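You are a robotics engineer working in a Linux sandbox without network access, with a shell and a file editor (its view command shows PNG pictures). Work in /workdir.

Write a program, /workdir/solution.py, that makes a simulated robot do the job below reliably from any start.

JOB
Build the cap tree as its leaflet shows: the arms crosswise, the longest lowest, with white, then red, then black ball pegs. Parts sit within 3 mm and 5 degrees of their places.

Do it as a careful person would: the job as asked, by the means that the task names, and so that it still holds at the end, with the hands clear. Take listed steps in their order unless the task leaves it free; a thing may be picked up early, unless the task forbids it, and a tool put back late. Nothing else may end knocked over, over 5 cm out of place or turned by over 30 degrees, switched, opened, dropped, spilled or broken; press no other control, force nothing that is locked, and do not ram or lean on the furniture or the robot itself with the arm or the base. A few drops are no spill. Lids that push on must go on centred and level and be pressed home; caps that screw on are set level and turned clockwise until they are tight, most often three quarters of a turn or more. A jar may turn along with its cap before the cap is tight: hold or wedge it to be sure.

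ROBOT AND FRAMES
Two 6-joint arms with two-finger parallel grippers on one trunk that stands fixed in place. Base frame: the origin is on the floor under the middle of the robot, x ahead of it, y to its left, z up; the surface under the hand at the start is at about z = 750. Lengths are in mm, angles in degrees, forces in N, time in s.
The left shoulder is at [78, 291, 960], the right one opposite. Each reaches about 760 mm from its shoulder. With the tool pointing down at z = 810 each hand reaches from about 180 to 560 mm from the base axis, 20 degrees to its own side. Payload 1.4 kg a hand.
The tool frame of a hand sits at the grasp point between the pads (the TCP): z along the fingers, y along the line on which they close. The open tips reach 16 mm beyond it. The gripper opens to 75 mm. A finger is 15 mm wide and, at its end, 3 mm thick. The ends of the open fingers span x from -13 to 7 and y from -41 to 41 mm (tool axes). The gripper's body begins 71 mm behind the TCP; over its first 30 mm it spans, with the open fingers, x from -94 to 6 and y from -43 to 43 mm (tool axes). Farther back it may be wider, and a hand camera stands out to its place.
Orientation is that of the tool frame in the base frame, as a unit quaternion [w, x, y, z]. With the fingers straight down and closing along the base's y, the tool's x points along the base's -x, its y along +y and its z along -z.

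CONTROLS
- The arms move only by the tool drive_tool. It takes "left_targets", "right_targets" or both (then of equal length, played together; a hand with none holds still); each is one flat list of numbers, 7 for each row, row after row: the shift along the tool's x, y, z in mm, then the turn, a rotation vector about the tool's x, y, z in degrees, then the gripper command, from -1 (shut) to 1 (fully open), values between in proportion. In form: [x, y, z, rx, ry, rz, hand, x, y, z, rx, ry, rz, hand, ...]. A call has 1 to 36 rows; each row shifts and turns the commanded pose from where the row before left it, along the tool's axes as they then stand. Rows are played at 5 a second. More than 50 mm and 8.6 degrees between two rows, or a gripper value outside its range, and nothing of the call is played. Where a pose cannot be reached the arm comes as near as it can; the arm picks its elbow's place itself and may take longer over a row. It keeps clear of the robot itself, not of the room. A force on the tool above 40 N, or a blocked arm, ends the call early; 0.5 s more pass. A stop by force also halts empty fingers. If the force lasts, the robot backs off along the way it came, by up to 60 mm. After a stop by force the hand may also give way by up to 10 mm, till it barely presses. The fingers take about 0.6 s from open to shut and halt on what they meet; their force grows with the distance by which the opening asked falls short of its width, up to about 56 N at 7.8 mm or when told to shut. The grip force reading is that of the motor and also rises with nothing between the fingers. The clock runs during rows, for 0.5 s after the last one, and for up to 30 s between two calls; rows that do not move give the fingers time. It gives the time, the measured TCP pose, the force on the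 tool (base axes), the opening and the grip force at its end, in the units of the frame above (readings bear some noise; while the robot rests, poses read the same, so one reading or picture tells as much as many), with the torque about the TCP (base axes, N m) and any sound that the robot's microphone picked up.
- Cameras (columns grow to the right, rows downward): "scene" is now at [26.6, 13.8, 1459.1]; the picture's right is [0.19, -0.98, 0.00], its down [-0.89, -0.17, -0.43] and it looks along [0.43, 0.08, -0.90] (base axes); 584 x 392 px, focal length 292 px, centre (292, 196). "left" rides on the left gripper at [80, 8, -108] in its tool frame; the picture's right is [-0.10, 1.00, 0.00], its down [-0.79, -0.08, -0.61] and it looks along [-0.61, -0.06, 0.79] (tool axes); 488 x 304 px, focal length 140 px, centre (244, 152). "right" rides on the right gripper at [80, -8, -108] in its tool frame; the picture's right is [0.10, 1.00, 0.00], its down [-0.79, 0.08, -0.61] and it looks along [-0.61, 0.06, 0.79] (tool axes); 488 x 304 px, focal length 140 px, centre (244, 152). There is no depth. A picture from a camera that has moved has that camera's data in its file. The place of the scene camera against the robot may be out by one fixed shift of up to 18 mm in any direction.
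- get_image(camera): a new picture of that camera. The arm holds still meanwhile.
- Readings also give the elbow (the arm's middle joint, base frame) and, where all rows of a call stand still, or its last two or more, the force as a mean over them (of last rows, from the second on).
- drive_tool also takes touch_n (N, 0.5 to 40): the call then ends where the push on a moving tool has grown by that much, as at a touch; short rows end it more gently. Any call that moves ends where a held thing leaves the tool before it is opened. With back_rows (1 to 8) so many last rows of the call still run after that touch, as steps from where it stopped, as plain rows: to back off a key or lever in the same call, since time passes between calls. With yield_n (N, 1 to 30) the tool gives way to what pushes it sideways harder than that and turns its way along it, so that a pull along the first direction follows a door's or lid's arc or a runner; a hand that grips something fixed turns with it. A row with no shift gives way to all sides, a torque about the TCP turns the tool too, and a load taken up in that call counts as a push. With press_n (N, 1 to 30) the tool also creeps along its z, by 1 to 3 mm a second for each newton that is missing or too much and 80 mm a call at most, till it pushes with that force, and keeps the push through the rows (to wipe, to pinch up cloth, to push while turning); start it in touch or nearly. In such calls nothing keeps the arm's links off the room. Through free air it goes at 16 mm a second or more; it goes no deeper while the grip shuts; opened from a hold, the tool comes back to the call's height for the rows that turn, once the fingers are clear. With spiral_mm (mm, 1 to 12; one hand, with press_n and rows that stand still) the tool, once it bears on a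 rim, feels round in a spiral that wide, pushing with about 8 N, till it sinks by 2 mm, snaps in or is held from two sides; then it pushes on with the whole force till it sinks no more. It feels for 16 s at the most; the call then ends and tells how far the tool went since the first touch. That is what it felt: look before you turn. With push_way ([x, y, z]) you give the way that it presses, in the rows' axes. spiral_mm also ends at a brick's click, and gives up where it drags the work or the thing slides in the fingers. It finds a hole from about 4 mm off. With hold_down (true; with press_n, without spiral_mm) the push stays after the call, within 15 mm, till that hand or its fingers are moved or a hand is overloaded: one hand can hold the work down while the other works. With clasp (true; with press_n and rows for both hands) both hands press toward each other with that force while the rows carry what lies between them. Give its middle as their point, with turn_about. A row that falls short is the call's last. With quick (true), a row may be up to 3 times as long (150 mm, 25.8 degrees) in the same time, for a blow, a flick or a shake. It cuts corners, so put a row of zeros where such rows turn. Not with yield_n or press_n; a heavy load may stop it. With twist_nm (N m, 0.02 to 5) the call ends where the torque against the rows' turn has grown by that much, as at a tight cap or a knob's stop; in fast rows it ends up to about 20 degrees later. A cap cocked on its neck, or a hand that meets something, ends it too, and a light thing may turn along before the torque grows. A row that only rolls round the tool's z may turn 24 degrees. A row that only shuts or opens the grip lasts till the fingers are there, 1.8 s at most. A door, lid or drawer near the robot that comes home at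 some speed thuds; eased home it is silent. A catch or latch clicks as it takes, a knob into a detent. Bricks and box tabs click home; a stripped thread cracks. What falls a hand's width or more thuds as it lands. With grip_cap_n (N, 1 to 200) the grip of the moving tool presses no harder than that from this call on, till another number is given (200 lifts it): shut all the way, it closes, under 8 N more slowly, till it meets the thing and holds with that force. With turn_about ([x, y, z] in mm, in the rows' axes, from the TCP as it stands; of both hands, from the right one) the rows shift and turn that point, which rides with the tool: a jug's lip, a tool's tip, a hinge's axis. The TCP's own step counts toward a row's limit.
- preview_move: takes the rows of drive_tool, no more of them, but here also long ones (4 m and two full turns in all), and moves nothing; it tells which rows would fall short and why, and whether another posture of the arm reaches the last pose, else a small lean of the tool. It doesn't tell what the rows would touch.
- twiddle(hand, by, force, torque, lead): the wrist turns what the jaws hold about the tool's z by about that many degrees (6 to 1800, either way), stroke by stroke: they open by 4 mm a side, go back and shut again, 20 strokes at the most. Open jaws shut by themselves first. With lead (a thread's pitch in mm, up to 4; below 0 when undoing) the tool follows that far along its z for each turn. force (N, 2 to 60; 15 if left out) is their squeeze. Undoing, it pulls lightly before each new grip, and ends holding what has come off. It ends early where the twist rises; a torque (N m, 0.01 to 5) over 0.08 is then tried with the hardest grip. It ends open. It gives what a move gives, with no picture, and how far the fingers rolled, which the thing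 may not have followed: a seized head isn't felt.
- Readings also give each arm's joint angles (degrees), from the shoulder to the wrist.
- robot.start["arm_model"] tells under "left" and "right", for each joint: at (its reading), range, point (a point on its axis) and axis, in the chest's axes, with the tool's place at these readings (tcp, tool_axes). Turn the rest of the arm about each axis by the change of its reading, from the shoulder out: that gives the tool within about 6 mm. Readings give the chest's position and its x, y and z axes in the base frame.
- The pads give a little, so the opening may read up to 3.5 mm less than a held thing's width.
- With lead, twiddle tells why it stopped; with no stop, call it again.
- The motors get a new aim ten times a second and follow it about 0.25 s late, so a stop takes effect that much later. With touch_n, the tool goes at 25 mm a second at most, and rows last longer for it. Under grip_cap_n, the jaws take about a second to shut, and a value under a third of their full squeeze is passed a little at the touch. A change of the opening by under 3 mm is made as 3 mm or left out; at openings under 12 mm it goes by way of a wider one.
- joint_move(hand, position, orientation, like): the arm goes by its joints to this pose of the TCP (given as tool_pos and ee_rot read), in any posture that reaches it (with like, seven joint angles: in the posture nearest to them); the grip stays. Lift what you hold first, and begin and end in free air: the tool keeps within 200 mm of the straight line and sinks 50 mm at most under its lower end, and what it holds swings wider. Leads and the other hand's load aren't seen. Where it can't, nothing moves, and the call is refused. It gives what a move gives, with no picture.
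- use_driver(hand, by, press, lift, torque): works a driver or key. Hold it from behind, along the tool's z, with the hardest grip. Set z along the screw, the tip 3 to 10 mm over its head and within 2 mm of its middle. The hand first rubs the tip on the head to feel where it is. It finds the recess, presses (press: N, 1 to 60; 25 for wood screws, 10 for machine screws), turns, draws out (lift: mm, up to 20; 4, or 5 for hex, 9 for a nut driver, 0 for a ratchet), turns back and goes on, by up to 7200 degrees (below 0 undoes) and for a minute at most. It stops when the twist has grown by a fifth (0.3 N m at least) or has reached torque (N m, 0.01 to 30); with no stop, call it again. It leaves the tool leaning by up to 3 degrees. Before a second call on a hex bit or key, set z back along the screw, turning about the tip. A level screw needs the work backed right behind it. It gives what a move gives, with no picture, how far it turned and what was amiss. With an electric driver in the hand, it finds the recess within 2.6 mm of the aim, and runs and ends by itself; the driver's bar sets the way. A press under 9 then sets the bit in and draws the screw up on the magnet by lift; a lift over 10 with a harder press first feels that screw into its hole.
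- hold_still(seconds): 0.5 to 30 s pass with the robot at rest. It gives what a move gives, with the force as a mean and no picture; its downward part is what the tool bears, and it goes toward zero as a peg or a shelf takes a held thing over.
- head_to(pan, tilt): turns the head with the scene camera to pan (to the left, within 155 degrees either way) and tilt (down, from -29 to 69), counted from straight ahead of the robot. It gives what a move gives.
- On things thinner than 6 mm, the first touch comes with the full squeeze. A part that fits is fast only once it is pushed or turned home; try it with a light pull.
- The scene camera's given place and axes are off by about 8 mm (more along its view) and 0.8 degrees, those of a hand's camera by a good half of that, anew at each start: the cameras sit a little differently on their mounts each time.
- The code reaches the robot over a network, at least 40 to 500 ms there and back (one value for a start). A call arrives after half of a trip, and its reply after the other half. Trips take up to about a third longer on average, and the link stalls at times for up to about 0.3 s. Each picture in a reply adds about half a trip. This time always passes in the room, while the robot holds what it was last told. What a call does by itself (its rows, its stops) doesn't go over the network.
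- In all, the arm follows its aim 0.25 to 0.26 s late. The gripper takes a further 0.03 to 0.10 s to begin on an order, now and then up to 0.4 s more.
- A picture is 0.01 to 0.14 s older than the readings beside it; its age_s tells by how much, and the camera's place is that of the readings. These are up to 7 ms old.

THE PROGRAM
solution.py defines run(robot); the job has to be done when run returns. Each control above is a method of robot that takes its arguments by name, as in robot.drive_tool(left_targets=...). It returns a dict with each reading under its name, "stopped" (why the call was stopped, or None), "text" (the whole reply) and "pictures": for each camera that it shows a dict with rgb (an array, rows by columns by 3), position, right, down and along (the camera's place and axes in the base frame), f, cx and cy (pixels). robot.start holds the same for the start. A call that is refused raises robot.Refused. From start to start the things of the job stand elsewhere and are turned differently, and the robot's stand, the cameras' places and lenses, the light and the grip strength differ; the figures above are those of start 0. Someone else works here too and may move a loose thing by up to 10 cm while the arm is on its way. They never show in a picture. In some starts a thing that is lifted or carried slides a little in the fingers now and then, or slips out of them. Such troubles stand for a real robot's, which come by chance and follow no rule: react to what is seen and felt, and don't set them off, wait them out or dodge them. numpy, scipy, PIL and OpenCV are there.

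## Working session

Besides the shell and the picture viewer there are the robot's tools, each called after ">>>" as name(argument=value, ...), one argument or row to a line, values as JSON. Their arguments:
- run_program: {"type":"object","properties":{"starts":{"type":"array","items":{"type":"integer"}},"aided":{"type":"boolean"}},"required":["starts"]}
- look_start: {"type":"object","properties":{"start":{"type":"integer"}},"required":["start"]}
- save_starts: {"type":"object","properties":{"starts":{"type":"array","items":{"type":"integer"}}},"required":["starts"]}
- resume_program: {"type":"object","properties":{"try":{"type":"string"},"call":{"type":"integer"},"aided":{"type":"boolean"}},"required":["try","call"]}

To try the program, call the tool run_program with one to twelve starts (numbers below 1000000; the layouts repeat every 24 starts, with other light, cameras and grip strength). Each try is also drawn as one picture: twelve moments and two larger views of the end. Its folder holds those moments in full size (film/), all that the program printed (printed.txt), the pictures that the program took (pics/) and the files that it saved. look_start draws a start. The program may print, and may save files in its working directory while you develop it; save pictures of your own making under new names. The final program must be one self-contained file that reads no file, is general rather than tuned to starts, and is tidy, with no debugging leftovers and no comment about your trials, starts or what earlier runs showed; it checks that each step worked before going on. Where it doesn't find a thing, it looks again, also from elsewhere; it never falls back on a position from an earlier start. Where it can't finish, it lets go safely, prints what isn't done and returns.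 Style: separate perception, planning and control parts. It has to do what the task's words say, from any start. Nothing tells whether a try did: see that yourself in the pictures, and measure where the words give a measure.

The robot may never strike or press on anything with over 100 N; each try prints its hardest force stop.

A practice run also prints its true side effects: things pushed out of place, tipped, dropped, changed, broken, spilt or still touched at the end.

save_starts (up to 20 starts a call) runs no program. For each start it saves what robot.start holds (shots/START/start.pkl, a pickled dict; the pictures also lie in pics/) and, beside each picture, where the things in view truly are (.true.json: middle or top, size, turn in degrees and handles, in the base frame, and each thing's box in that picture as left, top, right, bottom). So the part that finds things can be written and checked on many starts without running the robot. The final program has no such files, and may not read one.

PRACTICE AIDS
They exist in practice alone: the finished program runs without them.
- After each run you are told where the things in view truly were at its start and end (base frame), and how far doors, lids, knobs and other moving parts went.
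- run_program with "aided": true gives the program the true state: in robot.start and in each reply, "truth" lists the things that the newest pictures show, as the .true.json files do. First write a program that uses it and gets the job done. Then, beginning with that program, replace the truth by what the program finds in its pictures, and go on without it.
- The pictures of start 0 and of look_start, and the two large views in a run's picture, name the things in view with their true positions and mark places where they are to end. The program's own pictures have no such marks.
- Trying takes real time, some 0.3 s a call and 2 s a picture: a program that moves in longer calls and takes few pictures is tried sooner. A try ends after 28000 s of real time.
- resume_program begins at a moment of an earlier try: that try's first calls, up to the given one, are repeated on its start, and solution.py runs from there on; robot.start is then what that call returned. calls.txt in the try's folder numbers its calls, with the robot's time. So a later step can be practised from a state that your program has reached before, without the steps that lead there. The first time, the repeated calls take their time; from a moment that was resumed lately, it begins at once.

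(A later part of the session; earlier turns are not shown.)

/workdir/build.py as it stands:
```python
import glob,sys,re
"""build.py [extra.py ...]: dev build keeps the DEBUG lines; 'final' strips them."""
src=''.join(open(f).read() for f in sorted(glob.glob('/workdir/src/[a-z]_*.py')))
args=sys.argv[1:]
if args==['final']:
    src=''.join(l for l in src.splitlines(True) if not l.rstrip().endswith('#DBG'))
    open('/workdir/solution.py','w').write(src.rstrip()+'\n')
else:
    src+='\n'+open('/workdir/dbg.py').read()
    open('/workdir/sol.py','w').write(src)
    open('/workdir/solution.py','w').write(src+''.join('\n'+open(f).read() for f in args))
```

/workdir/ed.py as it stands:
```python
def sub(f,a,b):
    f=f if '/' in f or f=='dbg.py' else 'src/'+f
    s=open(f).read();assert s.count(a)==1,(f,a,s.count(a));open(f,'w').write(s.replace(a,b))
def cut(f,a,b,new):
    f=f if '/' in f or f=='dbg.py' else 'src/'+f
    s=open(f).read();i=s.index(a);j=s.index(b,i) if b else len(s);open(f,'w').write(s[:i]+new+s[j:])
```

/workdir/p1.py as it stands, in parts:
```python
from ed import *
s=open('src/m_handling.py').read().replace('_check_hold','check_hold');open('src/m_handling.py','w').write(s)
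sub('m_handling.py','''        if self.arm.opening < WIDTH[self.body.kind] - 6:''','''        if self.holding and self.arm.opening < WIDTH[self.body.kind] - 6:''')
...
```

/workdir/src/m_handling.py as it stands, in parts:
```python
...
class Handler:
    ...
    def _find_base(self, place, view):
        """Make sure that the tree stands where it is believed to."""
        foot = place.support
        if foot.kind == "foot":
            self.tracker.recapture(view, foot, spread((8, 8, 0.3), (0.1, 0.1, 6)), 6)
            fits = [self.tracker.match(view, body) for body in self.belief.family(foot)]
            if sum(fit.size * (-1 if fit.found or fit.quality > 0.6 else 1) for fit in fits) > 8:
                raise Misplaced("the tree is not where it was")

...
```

```bash
cd /workdir && for s in 58 70 53; do echo "== $s"; grep -n -B9 -A1 "^TROUBLE" runs/023_start$s/log.txt | cut -c1-210 | head -42; done
```

```text
== 58
43-play left 15 {} lag [ 1.3  0.4  0.8 -0.1 -0.4 -0.2] F [-2.   2.3  0.2] gap 52.10 False
44-look 9 left t187 reg 0.68 bb:75/93 la:87/89 ff:83/69 ma:86/74 sa:81/79 tt:80/95 bp:78/56
45-   recapture long arm here 37.2 0.86 best 37.9 0.88 c0.90 [ 2.2  0.  -1.9 -0.  -0.4  0. ] False
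46-   confirm q0.88 c0.90 long arm [412.8 171.8 764. ] tilt 0 err [-2.   0.4 -1.  -0.1  0.2]
47-play left 4 {} lag [ 0.1 -0.8 -0.1  0.  -0.2 -0.5] F [ 0.1 -0.8  1.8] gap 52.10 False
48-play left 1 {} lag [-0.1 -1.   0.7 -0.  -0.  -0.2] F [ 0.5 -1.1 -0.4] gap 52.10 False
49-look 10 left t193 reg 0.74 bb:80/38 la:89/87 ff:79/32 ma:81/62 sa:83/76 tt:92/93 bp:86/59
50-   recapture long arm here 39.8 0.89 best 43.1 0.84 c0.90 [17.3  0.3  0.5  3.9 -0.7  0.1] False
51-   confirm q0.89 c0.87 long arm [414.  174.3 763.6] tilt 0 err [-2.2  0.6 -1.4  0.2  0.2]
52:TROUBLE the long arm lies otherwise than thought
53-play left 3 {} lag [ 0.3 -1.2  1.1 -0.  -0.  -0.2] F [0.7 0.6 0.1] gap 52.10 False
--
324-look 45 left t573 reg 0.74 bb:82/94 la:86/83 ff:76/75 ma:75/92 sa:77/72 tt:77/91 wp:81/86
325-   recapture medium arm here 37.7 0.76 best 40.8 0.78 c0.93 [-12.9  -2.7  -1.2   3.8   0.9  -0. ] False
326-   confirm q0.76 c0.92 medium arm [326.7 281.7 762.6] tilt 11 err [-5.7  2.  -1.4  0.5  1.3]
327-play left 4 {} lag [ 0.5  0.1 -0.2 -0.1 -0.2 -0.1] F [ 0.6 -0.1  1.2] gap 52.10 False
328-look 46 left t575 reg 0.74 bb:81/93 la:96/86 ff:67/66 ma:75/89 sa:76/53 tt:91/91 wp:90/86
329-   recapture medium arm here 39.0 0.75 best 39.1 0.76 c0.90 [-0.1 -0.2  0.1  0.7  0.  -0.1] False
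330-   confirm q0.75 c0.90 medium arm [326.5 281.4 762.7] tilt 11 err [-5.8  1.8 -1.3  0.5  1.3]
331-play left 3 {} lag [  6.4  -1.2 -19.9  -0.1  -0.1  -0.4] F [-0.7  0.8  0.2] gap 52.10 True
332-play left 1 {} lag [ 0.3 -0.2  0.3  0.1 -0.1 -0.1] F [-0.2 -0.2 -1.3] gap 52.10 False
333:TROUBLE the left hand met something
334-play left 3 {} lag [-0.4 -0.7  0.7 -0.1  0.5  0.1] F [ 0.7 -0.6 -0.3] gap 52.10 False
--
340-look 47 left t589 reg 0.73 bb:83/93 la:77/83 ff:79/74 ma:74/92 sa:75/73 tt:91/88 wp:84/81
341-   recapture medium arm here 36.7 0.74 best 39.8 0.77 c0.94 [-11.8  -2.4  -1.4   3.8   1.2  -0.2] False
342-   confirm q0.74 c0.92 medium arm [326.5 281.1 762.7] tilt 11 err [-5.8  1.7 -1.3  0.5  1.3]
343-play left 4 {} lag [-0.4 -0.9 -0.3 -0.2  0.2  0. ] F [-1.   0.6  1.2] gap 52.10 False
344-look 48 left t592 reg 0.75 bb:83/94 la:96/83 ff:71/69 ma:73/89 sa:76/56 tt:93/93 wp:89/87
345-   recapture medium arm here 37.1 0.73 best 37.7 0.74 c0.89 [-0.3 -0.2  0.3  0.3  0.2 -0.1] False
346-   confirm q0.73 c0.89 medium arm [326.5 280.8 762.8] tilt 11 err [-5.8  1.5 -1.2  0.5  1.3]
347-play left 3 {} lag [  5.1  -2.1 -17.6  -0.2   0.1   0.3] F [-1.3  0.9  0.3] gap 52.10 True
348-play left 1 {} lag [ 0.6  0.2  0.8  0.1 -0.1  0.1] F [ 0.   0.  -0.4] gap 52.10 False
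349:TROUBLE the left hand met something
350-play left 3 {} lag [-0.1  0.  -0.1 -0.  -0.  -0. ] F [ 0.3  0.  -1.2] gap 52.10 False
== 70
79-   recapture short arm here 44.9 0.70 best 44.9 0.70 c0.84 [ 0.5 -0.8 -0.  -0.3 -0.8 -0.8] False
80-   held short arm [475.7 206.7 787.5] tilt 0 err [ 2.1 -0.9  0.5 -0.8 -0.3]
81-   local short arm [-0.7 89.3  0.3]
82-play left 5 {} lag [ 1.  -0.8  0.8  0.4 -0.   0.5] F [ 1.  -0.1 -1.5] gap 33.10 False
83-look 18 left t247 reg 0.72 bb:71/40 la:75/60 ff:73/74 ma:85/22 bb:72/77
84-   recapture short arm here 36.5 0.64 best 36.3 0.64 c0.81 [-0.   0.4  0.2  0.3 -0.   0.2] False
85-   in hand q0.64 c0.81 [-0.   0.4  0.1  0.3 -0.   0.2] False
86-   watch short arm off [-0.6  0.1 44.9 -0.3 -0.  -0.4] bt 0.0 true 0 relerr [ 0.9 -1.6  0.4 -0.2 -0.8]
87-play left 4 {} lag [-1.6  0.9 -2.1  0.4  0.2 -0.1] F [ 0.1  0.8 -0.1] gap 0.00 stopped in row 4 (left hand): the held thing left the tool; the commanded pose is now the measured one
88:TROUBLE the short arm slipped out of the fingers
89-play left 3 {} lag [ 0.9  0.4  0.4  0.1 -0.4  0.2] F [ 0.3 -0.3 -1.2] gap 52.30 False
--
118-play left 1 {} lag [ 1.5  0.3  0.1 -0.1  0.   0. ] F [ 0.4 -0.4  3. ] gap 52.30 False
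119-play left 3 {} lag [ 1.4 -0.3 -0.  -0.2 -0.  -0.1] F [ 2.7 -0.2  0. ] gap 33.50 False
120-   askew long arm [-0.1 -0.   0.1]
121-play left 3 {} lag [ 3.2 -0.5  3.4 -0.  -0.5 -0.1] F [-0.1 -0.5 -1.6] gap 33.90 False
122-look 26 left t337 reg 0.75 bb:90/53 ff:67/77 ma:86/91! sa:77/85 bb:85/92 bb:69/93 rp:78/70
123-   recapture long arm here -5.4 0.40 best 7.7 0.58 c0.61 [-2.  -1.3  0.4 -0.4 10.9  0.7] True
124-   held long arm [472.9 271.4 788.1] tilt 11 err [ 1.  -1.7 23.1  0.3 11.2]
125-   local long arm [ -0.8 -88.8   0.9]
126-play left 33 {} lag [ -33.8 -225.6  149.3  -14.4   -7.7 -107.9] F [ 0.1 -0.2 -1.4] gap 0.00 stopped in row 1 (left hand): the held thing left the tool; the commanded pose is now the measured one
127:TROUBLE the long arm slipped out of the fingers
128-play left 13 {} lag [-0.5 -1.   2.9 -0.3  0.2 -0.3] F [ 0.6 -0.2 -1.5] gap 0.00 False
--
506-play left 1 {} lag [ 0.8  0.5 -2.2 -0.1 -0.1  0. ] F [-2.7  0.3  0.7] gap 63.60 False
507-play left 1 {} lag [ 0.9  0.8 -0.9 -0.1  0.   0. ] F [-3.9  1.6 -0.1] gap 63.60 False
508-play left 3 {} lag [ 0.5  0.3 -0.4 -0.  -0.2  0.1] F [ 0.8 -1.   0.6] gap 33.10 False
509-   askew block [ 9.4 -0.  -3.3]
510-play left 3 {} lag [ 1.7 -1.9  4.6 -0.2 -0.7  0.1] F [-1.2  0.3 -1.6] gap 33.10 False
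511-look 77 left t887 reg 0.91 bb:90/76
512-   recapture block here 28.8 0.83 best 28.8 0.83 c0.40 [ 0.1  0.5 -0.1 -9.1 -2.  -5.4] False
513-   held block [688.3  90.1 804.9] tilt 65 err [ 1.7 -0.2  1.  16.1 -0.5]
514-   local block [89.2  0.5 -0.5]
515:TROUBLE the block sits badly in the hand
516-MOVE block [688.3  90.1 804.9] left cost 0.0 stop [357.  340.9 775. ] t89 griptilt 111 op 63 z [ 71.  14. -69.] [ 10. -35. -93.]
--
853-   recapture red peg here 16.8 0.89 best 17.1 0.91 c0.48 [-0.   0.1  0.7 -2.2  0.  -0. ] False
854-   held red peg [ 326.9 -231.2  824.3] tilt 1 err [-3.2 -0.8 -0.2  0.   0. ]
855-   local red peg [89.8  0.   0.2]
856-play right 25 {} lag [-1.7 -0.3  2.   0.4  0.   0. ] F [-3.6 -2.1 -2.2] gap 36.30 False
857-look 120 right t1333 reg 0.56 bb:87/97 ma:93/80 bb:38/98? wp:81/81
858-   recapture red peg here 17.0 0.90 best 17.0 0.90 c0.45 [ 0.6  0.6 -0.1  0.7 -1.  -0.1] False
== 53
427-play left 2 {} lag [ 0.5 -0.7 -0.  -0.1 -0.1  0.1] F [ 0.9 -1.2  6.9] gap 51.90 False
428-play left 1 {} lag [ 1.1 -1.  -0.8  0.1 -0.4  0.1] F [-0.5 -1.6  3.8] gap 51.90 False
429-play left 1 {} lag [ 1.1 -0.9 -1.1 -0.2 -0.5  0.1] F [ 2.6 -0.7  5.5] gap 51.90 False
430-play left 3 {} lag [ 0.5 -3.  -0.8 -0.8 -0.4  0.4] F [1.6 1.1 4.4] gap 33.30 False
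431-   askew medium arm [-1.   0.   0.2]
432-play left 3 {} lag [ 1.1 -0.4  0.1 -0.4 -0.4  0.4] F [-0.3  0.6 -1.8] gap 33.30 False
433-look 62 left t746 reg 0.81 bb:87/99 ff:74/66 sa:89/48 bb:84/25
434-   recapture medium arm here 3.9 0.98 best 6.4 0.91 c0.36 [-4.6  0.4  0.4  2.4 -1.9 -0.9] False
435-   recapture medium arm here 3.9 0.98 best 12.1 0.85 c0.33 [-12.9  -0.    1.4   4.2  -4.7  -1. ] False
436:TROUBLE the medium arm is not seen in the hand
437-MOVE medium arm [311.2 434.5 779.4] left cost 4.0 stop [405.4 219.  758. ] t0 griptilt 9 op 51 z [-15.  -2. -99.] [-17.  -4. -98.]
--
473-play left 1 {} lag [-0.6 -2.4 -0.1 -0.2  0.1  0.3] F [-0.1 -0.3  0.4] gap 52.20 False
474-play left 3 {} lag [-0.7 -1.4 -0.1 -0.1  0.1  0.1] F [-0.5  0.   0.8] gap 33.60 False
475-   askew medium arm [-0.  -0.  -0.2]
476-play left 3 {} lag [ 0.9 -1.8  2.2 -0.2 -0.2  0. ] F [ 0.1  0.4 -1.7] gap 33.60 False
477-look 68 left t803 reg 0.79 bb:79/98 la:95/96 ff:64/99 sa:93/58 bb:87/47 wp:60/65
478-   recapture medium arm here 34.7 0.87 best 35.0 0.87 c0.86 [-0.3  0.3 -0.4  0.5 -1.2 -0.1] False
479-   held medium arm [403.8 218.7 787.4] tilt 0 err [-1.3  1.5  0.4  1.1  1. ]
480-   local medium arm [  0.1 -89.8  -0.1]
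481-play left 32 {} lag [ -91.8 -161.4  159.6   -3.     9.2  -87.5] F [ 0.1 -0.1 -2.1] gap 0.00 stopped in row 7 (left hand): the held thing left the tool; the commanded pose is now the measured one
482:TROUBLE the medium arm slipped out of the fingers
483-play left 12 {} lag [ 0.9 -1.5  0.5  0.1 -0.2 -0.1] F [-0.8 -0.9 -0.9] gap 0.00 False
```

```bash
cd /workdir && sed -n 316,323p runs/023_start58/log.txt | cut -c1-220; sed -n 350,362p runs/023_start58/log.txt | cut -c1-220; head -c 600 runs/023_start58/calls.txt; grep -n -i "reach\|short" runs/023_start58/calls.txt | cut -c1-300 | head; sed -n 858,875p runs/023_start70/log.txt | cut -c1-220; cat runs/023_start70/printed.txt
```

```text
look 44 right t560 reg 0.69 bb:91/95 la:90/90 ff:92/99 ma:85/23 sa:96/73 bb:64/18? wp:73/80
   recapture white peg here 12.6 0.74 best 12.7 0.74 c0.81 [ 0.4  0.1 -0.4  0.2  0.9  0. ] False
   after white peg off [-1.4 -2.   2.7 -0.3 -0.3  0. ] bt 1.2 true 0 relerr [-1.7  0.2  2.6 -0.7  0.3]
PLAN ma 1.0 bb 0.0 rp 1.9 rp 0.0 sa 5.8 tt 0.1 bp 6.1 bp 0.4
MOVE medium arm [326.5 282.  762.6] left cost 1.0 direct griptilt 25 op 51 z [ 42.  -9. -90.] [  3. -42. -91.]
play left 3 {} lag [ 1.4  0.8 -0.1 -0.2  0.  -0. ] F [-0.5 -0.6  0. ] gap 52.10 False
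play right 18 {} lag [-0.4 -0.6  0.7 -0.  -0.   0.2] F [ 1.1 -0.6  0. ] gap 54.90 False
play left 10 {} lag [ 0.6 -0.5 -0.1  0.  -0.2  0.1] F [ 1.3  0.7 -0.9] gap 52.10 False
play left 3 {} lag [-0.1  0.  -0.1 -0.  -0.  -0. ] F [ 0.3  0.  -1.2] gap 52.10 False
play left 6 {} lag [-0.3  0.2 -0.1  0.  -0.  -0.5] F [ 1.1 -0.4 -2.6] gap 52.10 False
PLAN ma 7.0 bb 0.0 rp 1.9 rp 0.0 sa 5.6 tt 0.1 bp 6.1 bp 0.4
MOVE medium arm [326.5 280.8 762.8] left cost 7.0 direct griptilt 35 op 51 z [ 57.  -5. -82.] [  4. -57. -82.]
play left 3 {} lag [-0.4  0.1 -0.2  0.  -0.  -0.5] F [1.4 0.2 0.2] gap 52.10 False
play left 3 {} lag [-0.6 -0.4 -0.2 -0.1  0.  -0.1] F [-1.6 -0.9  0.2] gap 52.10 False
look 49 left t606 reg 0.76 bb:87/97 la:95/85 ff:69/60 ma:81/90 sa:75/60 tt:92/94 wp:86/86
   recapture medium arm here 31.0 0.82 best 33.5 0.85 c0.91 [ 3.6  0.5 -1.9  0.3 -0.1  0.3] False
   confirm q0.82 c0.91 medium arm [326.8 280.6 762.8] tilt 11 err [-5.6  1.5 -1.2  0.5  1.3]
play left 4 {} lag [-0.6 -0.3 -0.8 -0.2  0.1 -0.1] F [0.8 0.6 1.1] gap 52.10 False
look 50 left t609 reg 0.78 bb:79/92 la:94/93 ff:76/60 ma:81/88 sa:81/56 wp:92/88
   recapture medium arm here 33.5 0.82 best 41.5 0.83 c0.87 [ 0.5  0.7  0.   5.8  1.4 -0.1] False
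   confirm q0.81 c0.88 medium arm [327.  280.5 762.8] tilt 11 err [-5.5  1.5 -1.2  0.5  1.3]
1 4.0 s drive_tool
2 6.5 s drive_tool
3 8.0 s head_to
4 8.4 s get_image
5 17.2 s drive_tool
6 17.6 s get_image
7 20.2 s drive_tool
8 20.7 s get_image
9 26.9 s drive_tool
10 33.3 s drive_tool
11 33.7 s get_image
12 37.0 s drive_tool
13 37.4 s get_image
14 51.8 s drive_tool
15 52.2 s get_image
16 56.9 s drive_tool
17 57.3 s get_image
18 63.2 s drive_tool
19 63.6 s get_image
20 68.7 s drive_tool
21 69.1 s get_image
22 90.7 s drive_tool
23 95.8 s drive_tool
24 99.8 s drive_tool
25 100.2 s get_image
26 102.9 s drive_tool
27 104.0 s drive_tool
28 104.6 s get_image
29 106.9 s drive_tool
30 109.1 s dr   recapture red peg here 17.0 0.90 best 17.0 0.90 c0.45 [ 0.6  0.6 -0.1  0.7 -1.  -0.1] False
   in hand q0.90 c0.45 [ 0.5  0.5 -0.1  0.2 -0.3 -0.7] False
   watch red peg off [ 1.4 -1.9 55.9 -0.2  0.3 -0. ] bt 1.8 true 2 relerr [-1.5 -1.4  0.2  0.6 -0. ]
   recapture foot here 45.4 0.59 best 45.1 0.58 c0.00 [ 0.1  0.1 -0.1 -0.1 -0.5 -0.3] False
TROUBLE the tree is not where it was
MOVE red peg [ 554.7    7.7 1036.8] right cost 7.2 stop [ 349.7 -179.9  760.1] t0 griptilt 50 op 55 z [ 59.  48. -64.] [ 54. -55. -64.]
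play right 32 {} lag [-2.8 -1.2  3.2 -0.3  0.1  0.1] F [ 0.5 -0.8 -0.6] gap 36.30 False
look 121 right t1346 reg 0.73 bb:79/87 la:93/96 ff:57/65 ma:79/90 tt:81/70 wp:71/74 bp:69/53 bp:90/59
   recapture red peg here 13.3 0.79 best 13.5 0.80 c0.64 [ 0.5 -0.3 -0.1 -1.6 -1.3 -0.2] False
   in hand q0.79 c0.63 [ 0.4 -0.2 -0.1 -0.5 -0.3 -1.2] False
   watch red peg off [ 4.3  0.7 54.3  0.8 -0.3  0. ] bt 0.0 true 0 relerr [-1.8  0.3  0.2  0.3 -0.2]
play right 4 {} lag [-4.1 -2.   2.  -0.3  0.1 -0. ] F [ 0.7 -0.2  1. ] gap 36.30 False
look 122 right t1350 reg 0.69 bb:74/73 la:78/95 ff:61/64 ma:79/94 tt:75/63 wp:52/83 bp:86/12?
   recapture red peg here 12.6 0.77 best 12.5 0.77 c0.67 [ 0.2 -0.1 -0.2 -0.4 -1.2  0.8] False
   in hand q0.77 c0.68 [ 0.2 -0.  -0.2  0.  -0.4  2.2] False
   watch red peg off [ 1.5  0.5 25.3 -0.   0.  -0. ] bt 0.0 true 0 relerr [-1.5 -0.4  0.3  0.3 -1. ]
play right 1 {} lag [-3.9 -1.6  3.2 -0.4  0.1 -0.2] F [0.4 0.  0.9] gap 36.30 False
play right 1 {} lag [-3.9 -0.9  3.6 -0.2 -0.1 -0. ] F [-1.  -1.2  0.2] gap 36.30 False
Misplaced: the short arm slipped out of the fingers.
Misplaced: the long arm slipped out of the fingers.
Shifted: the block sits badly in the hand.
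Misplaced: the tree is not where it was.
The cap tree is built.
pics 178 t 1821
```

```bash
cd /workdir && cat src/b_robot.py; sed -n 110,209p src/g_room.py
```

```text
# =============================================================================
# Robot model
# =============================================================================

SIDE = {"left": 1, "right": -1}
SHOULDER = {hand: np.array([60.0, 300 * side, 960]) for hand, side in SIDE.items()}
DOWN = np.diag([-1.0, 1.0, -1.0])
JOINT_LOW = np.array([-148.0, -88, 2, -88, 2, -118])
JOINT_HIGH = np.array([173.0, 118, 175, 88, 178, 118])
UPPER_ARM, FOREARM, WRIST_DROP, TOOL_OFFSET = 264.0, np.array([245.0, 0, 60]), 74.0, np.array([-44, 0, -166.3])
FULL_OPENING = 75.0
CAMERA_PLACE = np.array([80.0, 0, -108])
# A finger from its tip backward: z, thickness, and x of its slanting edge (tool frame).
FINGER = np.array([[16, 2.6, -8], [8, 4.1, -16], [0, 5.5, -23], [-10, 7.2, -29.6], [-20, 11.3, -36],
                   [-32, 16.4, -48], [-44, 21.4, -66], [-55, 25, -98], [-71, 25, -98]])
FINGER_BACK = 6.4
CHEST, CHEST_MARGIN = Shape([box(350, 850, 795, 850, -25)]), 18.0
TRUNK = Shape(CHEST.solids + [cylinder(42, 850, 1500, 10)]
              + [cylinder(55, 850, 995, *SHOULDER[hand][:2]) for hand in SIDE])


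def tool_axes(heading, tilt):
    """Tool orientation with the jaws level, leaning by `tilt` from straight down toward `heading`."""
    return rot(heading * Z) @ rot(-tilt * Y) @ DOWN


def forward(hand, q):
    """Tool poses, joint places and joint axes for joint angles (..., 6)."""
    s, q = SIDE[hand], np.asarray(q, float)
    p = np.broadcast_to(SHOULDER[hand], q.shape[:-1] + (3,))
    R = np.broadcast_to(np.eye(3), q.shape[:-1] + (3, 3))
    places, axes = [], []
    links = [(2, -s, 0, 20 * X), (1, 1, 0, UPPER_ARM * Z), (1, 1, 90, FOREARM), (1, 1, 90, -WRIST_DROP * Z),
             (0, s, 90, 0 * Z), (2, s, 0, TOOL_OFFSET)]
    for k, (axis, sign, zero, link) in enumerate(links):
        places.append(p)
        axes.append(sign * R[..., axis])
        R = R @ spin(axis, sign * (q[..., k] - zero))
        p = p + R @ link
    return poses(R @ DOWN, p), np.stack(places, -2), np.stack(axes, -2)


def joint_margin(q):
    """Degrees left to the nearest joint limit or to the stretched elbow."""
    return np.minimum(np.minimum(q - JOINT_LOW, JOINT_HIGH - q).min(-1), (q[..., 2] - 24) / 2)


def inverse(hand, T):
    """Joint angles for tool poses (..., 4, 4); `joint_margin` is negative where there are none."""
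    s, F = SIDE[hand], T[..., :3, :3] @ DOWN
    w = T[..., :3, 3] - F @ TOOL_OFFSET - SHOULDER[hand]
    heading = np.degrees(np.arctan2(w[..., 1], w[..., 0]))
    F = spin(2, -heading) @ F
    pitch = np.arctan2(F[..., 0, 2], F[..., 2, 2])
    lean, roll = np.arcsin(np.clip(-F[..., 1, 2], -1, 1)), np.arctan2(F[..., 1, 0], F[..., 1, 1])
    r = np.hypot(w[..., 0], w[..., 1]) - 20 + WRIST_DROP * np.sin(pitch)
    z = w[..., 2] + WRIST_DROP * np.cos(pitch)
    fore = norm(FOREARM)
    bend = np.arccos(np.clip((r * r + z * z - UPPER_ARM ** 2 - fore ** 2) / (2 * UPPER_ARM * fore), -1, 1))
    shoulder = np.degrees(np.arctan2(r, z) - np.arctan2(fore * np.sin(bend), UPPER_ARM + fore * np.cos(bend)))
    elbow = np.degrees(bend + np.arctan2(FOREARM[2], FOREARM[0]))
    return np.stack([-s * heading, shoulder, elbow, np.degrees(pitch) + 180 - shoulder - elbow,
                     90 + s * np.degrees(lean), s * np.degrees(roll)], -1)


def finger_edges(opening):
    """Pieces of the fingers' contours as the hand's camera sees them (tool frame)."""
    z, thick = FINGER[:7, 0], FINGER[:7, 1]
    slant = [-10.3, -17.7, -23.4, -29.6, -35.9, -43.8, -52.8]
    starts, ends = [], []
    for s in (1, -1):
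        outer = np.c_[np.full(7, FINGER_BACK), s * (opening / 2 + thick), z]
        inner = np.c_[slant, np.full(7, s * (opening / 2 + 1.2)), z]
        for line in (outer, inner):
            middle = (line[:-1] + line[1:]) / 2
            starts += [line[:-1], middle]
            ends += [middle, line[1:]]
        starts.append([[FINGER_BACK, s * opening / 2, z[0]]])
        ends.append(outer[:1])
    return np.vstack(starts), np.vstack(ends)


def gripper_hulls(opening):
    """Convex point sets that cover the gripper (tool frame), for masking it in pictures."""
    hulls = [np.array(list(product((-98, 8), (-55, 55), (-58, -100))), float),
             np.array(list(product((-75, -12), (-32, 32), (-90, -165))), float)]
    for s, k in product((1, -1), range(len(FINGER) - 1)):
        hulls.append(np.array([(x, s * (opening / 2 + y), z) for z, thick, slant in FINGER[k:k + 2]
                               for x, y in ((FINGER_BACK, 0), (FINGER_BACK, thick), (slant, 1), (slant, thick))]))
    return hulls


def gripper_spheres(opening):
    """Spheres (x, y, z, radius) that stand for the gripper and its camera (tool frame)."""
    spheres = []
    for s, (z, thick, slant) in product((1, -1), [*FINGER[:-2], FINGER[-2:].mean(0)]):
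        r = thick / 2
        for x in np.linspace(FINGER_BACK - r, slant + r, int((FINGER_BACK - slant) / max(8, 2 * r)) + 2):
            spheres.append((x, s * (opening / 2 + r), min(z, FINGER[0, 0] - r), r))
    spheres += [(x, y, -85, 18) for x in (-79, -56, -32, -9) for y in (-29, 0, 29)]
    spheres += [(-44, 0, z, 33) for z in (-105, -135, -165)]
    spheres += [(x, 0, -121, 12) for x in (5, 25, 45, 65)] + [(88, y, -118, 17) for y in (-8, 8)]
    return np.array(spheres, float)


def link_spheres(places, axes):
    """Sphere centres and radii for the wrist and the links, from `forward`'s places and axes."""
    shoulder, elbow, wrist, knuckle = (places[..., k, :] for k in (1, 2, 3, 4))
    across = np.cross(axes[..., 3, :], wrist - knuckle) / WRIST_DROP
    centres = [wrist, knuckle + 55 * across + 0.1 * (wrist - knuckle), (wrist + knuckle) / 2 + 40 * across]
    centres += [elbow + t * (wrist - elbow) for t in (0, 0.25, 0.5, 0.75)]
    centres += [shoulder + t * (elbow - shoulder) for t in (0.33, 0.66)]
    return np.stack(centres, -2), np.array([45.0, 38, 40, 62, 58, 50, 45, 45, 50])


            shape, held = self.load
            links = (centres - T[:, None, :3, 3]) @ T[:, :3, :3]
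            skin = place_points(T @ held, shape.skin[::2])
            parts += [shape.distance(apply(inv(held), links)) - radii + 15, self.gaps(skin, 3),
                      (norm(skin[:, ::4, None] - self.neighbour, axis=-1) - self.bulk).min(2)]
        return np.where(joint_margin(q) > 1, np.min([part.min(1) for part in parts], 0), -FAR)

    def cover(self, point, eyes):
        """How badly the point is hidden from each of the eyes: 1 by things, 3 by the robot's chest."""
        beam = point + np.linspace(0.25, 0.9, 12)[:, None] * (eyes[:, None] - point)
        return np.maximum(self.distance(beam).min(1) < 4, 3 * CHEST.blocks(eyes, point - 15 * Z, -CHEST_MARGIN))

    def route(self, start, goal):
        """Joint angles along a free way between two postures, or None."""
        ways = (self._route(start, goal, want, seed) for seed, want in enumerate((22, 18, 13, 9)))
        return next((way for way in ways if way is not None), None)

    def _route(self, start, goal, want, seed):
        ends = np.array([start, goal])
        at_ends = np.minimum(self.clearance(ends) - 2, want)

        def need(q):
            away = norm((q[:, None] - ends) * JOINT_REACH, axis=-1)
            return np.minimum((at_ends + np.maximum(away - 10, 0) * want / 220).min(1), want)

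        def stretch(a, b):
            return np.linspace(a, b, int(norm((b - a) * JOINT_REACH) / 14) + 2)

        def snag(a, b):
            """A posture on the straight way between two that has too little room, or None."""
            q = stretch(a, b)
            for part in (q[::5], q):
                spare = self.clearance(part) - need(part)
                if spare.min() < 0:
                    return part[spare.argmin()]
            return None

        if snag(start, goal) is None:
            return stretch(start, goal)
        nodes = self._waypoints(ends, np.random.default_rng(seed), seed > 0)
        nodes = np.vstack([ends, nodes[self.clearance(nodes) >= need(nodes)]])
        length = norm((nodes[:, None] - nodes) * JOINT_REACH, axis=-1)
        cost, free = length ** 1.2 + 30, np.zeros(length.shape, bool)
        for _ in range(700):
            before = dijkstra(cost, indices=0, return_predecessors=True)[1]
            if before[1] < 0:
                break
            way = [1]
            while way[-1]:
                way.append(before[way[-1]])
            for a, b in zip(way, way[1:]):
                tight = None if free[a, b] else snag(nodes[a], nodes[b])
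                if tight is not None:
                    # Other ways that pass this posture closely are less likely to be free.
                    away = norm((nodes - tight) * JOINT_REACH, axis=-1)
                    cost[(away[:, None] + away - length < 15) & ~free] *= 1.15
                    cost[a, b] = cost[b, a] = 0
                    break
                free[a, b] = free[b, a] = True
            else:
                return np.vstack([stretch(nodes[b], nodes[a]) for a, b in zip(way, way[1:])][::-1])
        return None

    def _waypoints(self, ends, rng, thorough):
        """Postures up and back from both ends, and scattered between them; if `thorough`, also all round them."""
        backed, around = [], []
        for T in self.belief.arm(self.hand, ends)[0]:
            inward = unit((SHOULDER[self.hand] - T[:3, 3]) * [1, 1, 0])
            backed += [shifted(T, up * Z + back * way) for up in (0, 50, 110, 190) for back in (0, 60, 140)
                       for way in (-T[:3, 2], inward)]
            steps = rng.normal([0, 0, 25, 0, 0, 0], [45, 45, 30, 4, 4, 4], (500, 6)) * rng.uniform(0.4, 2, (500, 1))
            q = self.belief.joints_for(self.hand, np.array([twist(step, T[:3, 3]) @ T for step in steps]))
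            around += list(q[self.clearance(q) > 8][:70]) if thorough else []
        backed = np.unique(np.vstack([ends, self.belief.joints_for(self.hand, np.array(backed))]), axis=0)
        backed = np.vstack([backed[joint_margin(backed) > 2], *around])
        a, b = backed[rng.integers(len(backed), size=(2, 160))]
        mixed = a + rng.random((160, 1)) * (b - a) + rng.normal(size=(160, 6)) * 14 + [0, -10, 0, 0, 0, 0]
        return np.vstack([backed, mixed])

    def vantage(self, point, distance, slope, start, avoid=()):
        """Postures from which the hand's camera looks down at the point by about `slope`, best first.

        Views along the lines from the `avoid` places are shunned.
        """
        R = np.array([tool_axes(heading, tilt) @ rot(lean * X) for heading in range(0, 360, 15)
                      for tilt in (-25, -10, 5, 20, 35, 50, 65) for lean in (-25, 0, 25)])
        sight = R @ unit(np.array([-0.25, 0, 1]))
        eyes = point - distance * sight
        q = self.belief.joints_for(self.hand, poses(R, eyes - R @ CAMERA_PLACE))
        good = np.flatnonzero((joint_margin(q) > 6) & (sight[:, 2] < -0.3))
        q, sight = q[good], sight[good]
        if not len(q):
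            return q
        cost = norm((q - start) * JOINT_REACH, axis=1) / 400 + 2 * self.cover(point, eyes[good])
        cost += ((np.degrees(np.arcsin(-sight[:, 2])) - slope) / 20) ** 2
        for eye in avoid:
            cost += 3 * np.maximum(np.abs(sight @ unit(point - eye)) - 0.5, 0) ** 2 / 0.2
        q = q[np.argsort(cost)[:120]]
        return q[self.clearance(q) > 20]
```

```bash
cd /workdir && cat > e1.py <<'EOF'
from ed import *
sub('m_handling.py','''            if sum(fit.size * (-1 if fit.found or fit.quality > 0.6 else 1) for fit in fits) > 8:
''','''            there = [fit.found or fit.quality > 0.6 or fit.colour > 0.85 for fit in fits]
            if sum(fit.size * (-1 if seen else 1) for fit, seen in zip(fits, there)) > 8:
''')
EOF
python3 e1.py && python3 build.py && python3 lint.py solution.py
```

```text
attr? room.min 1623
attr? room.argmax 2498
attr? (share * place).sum 663
```

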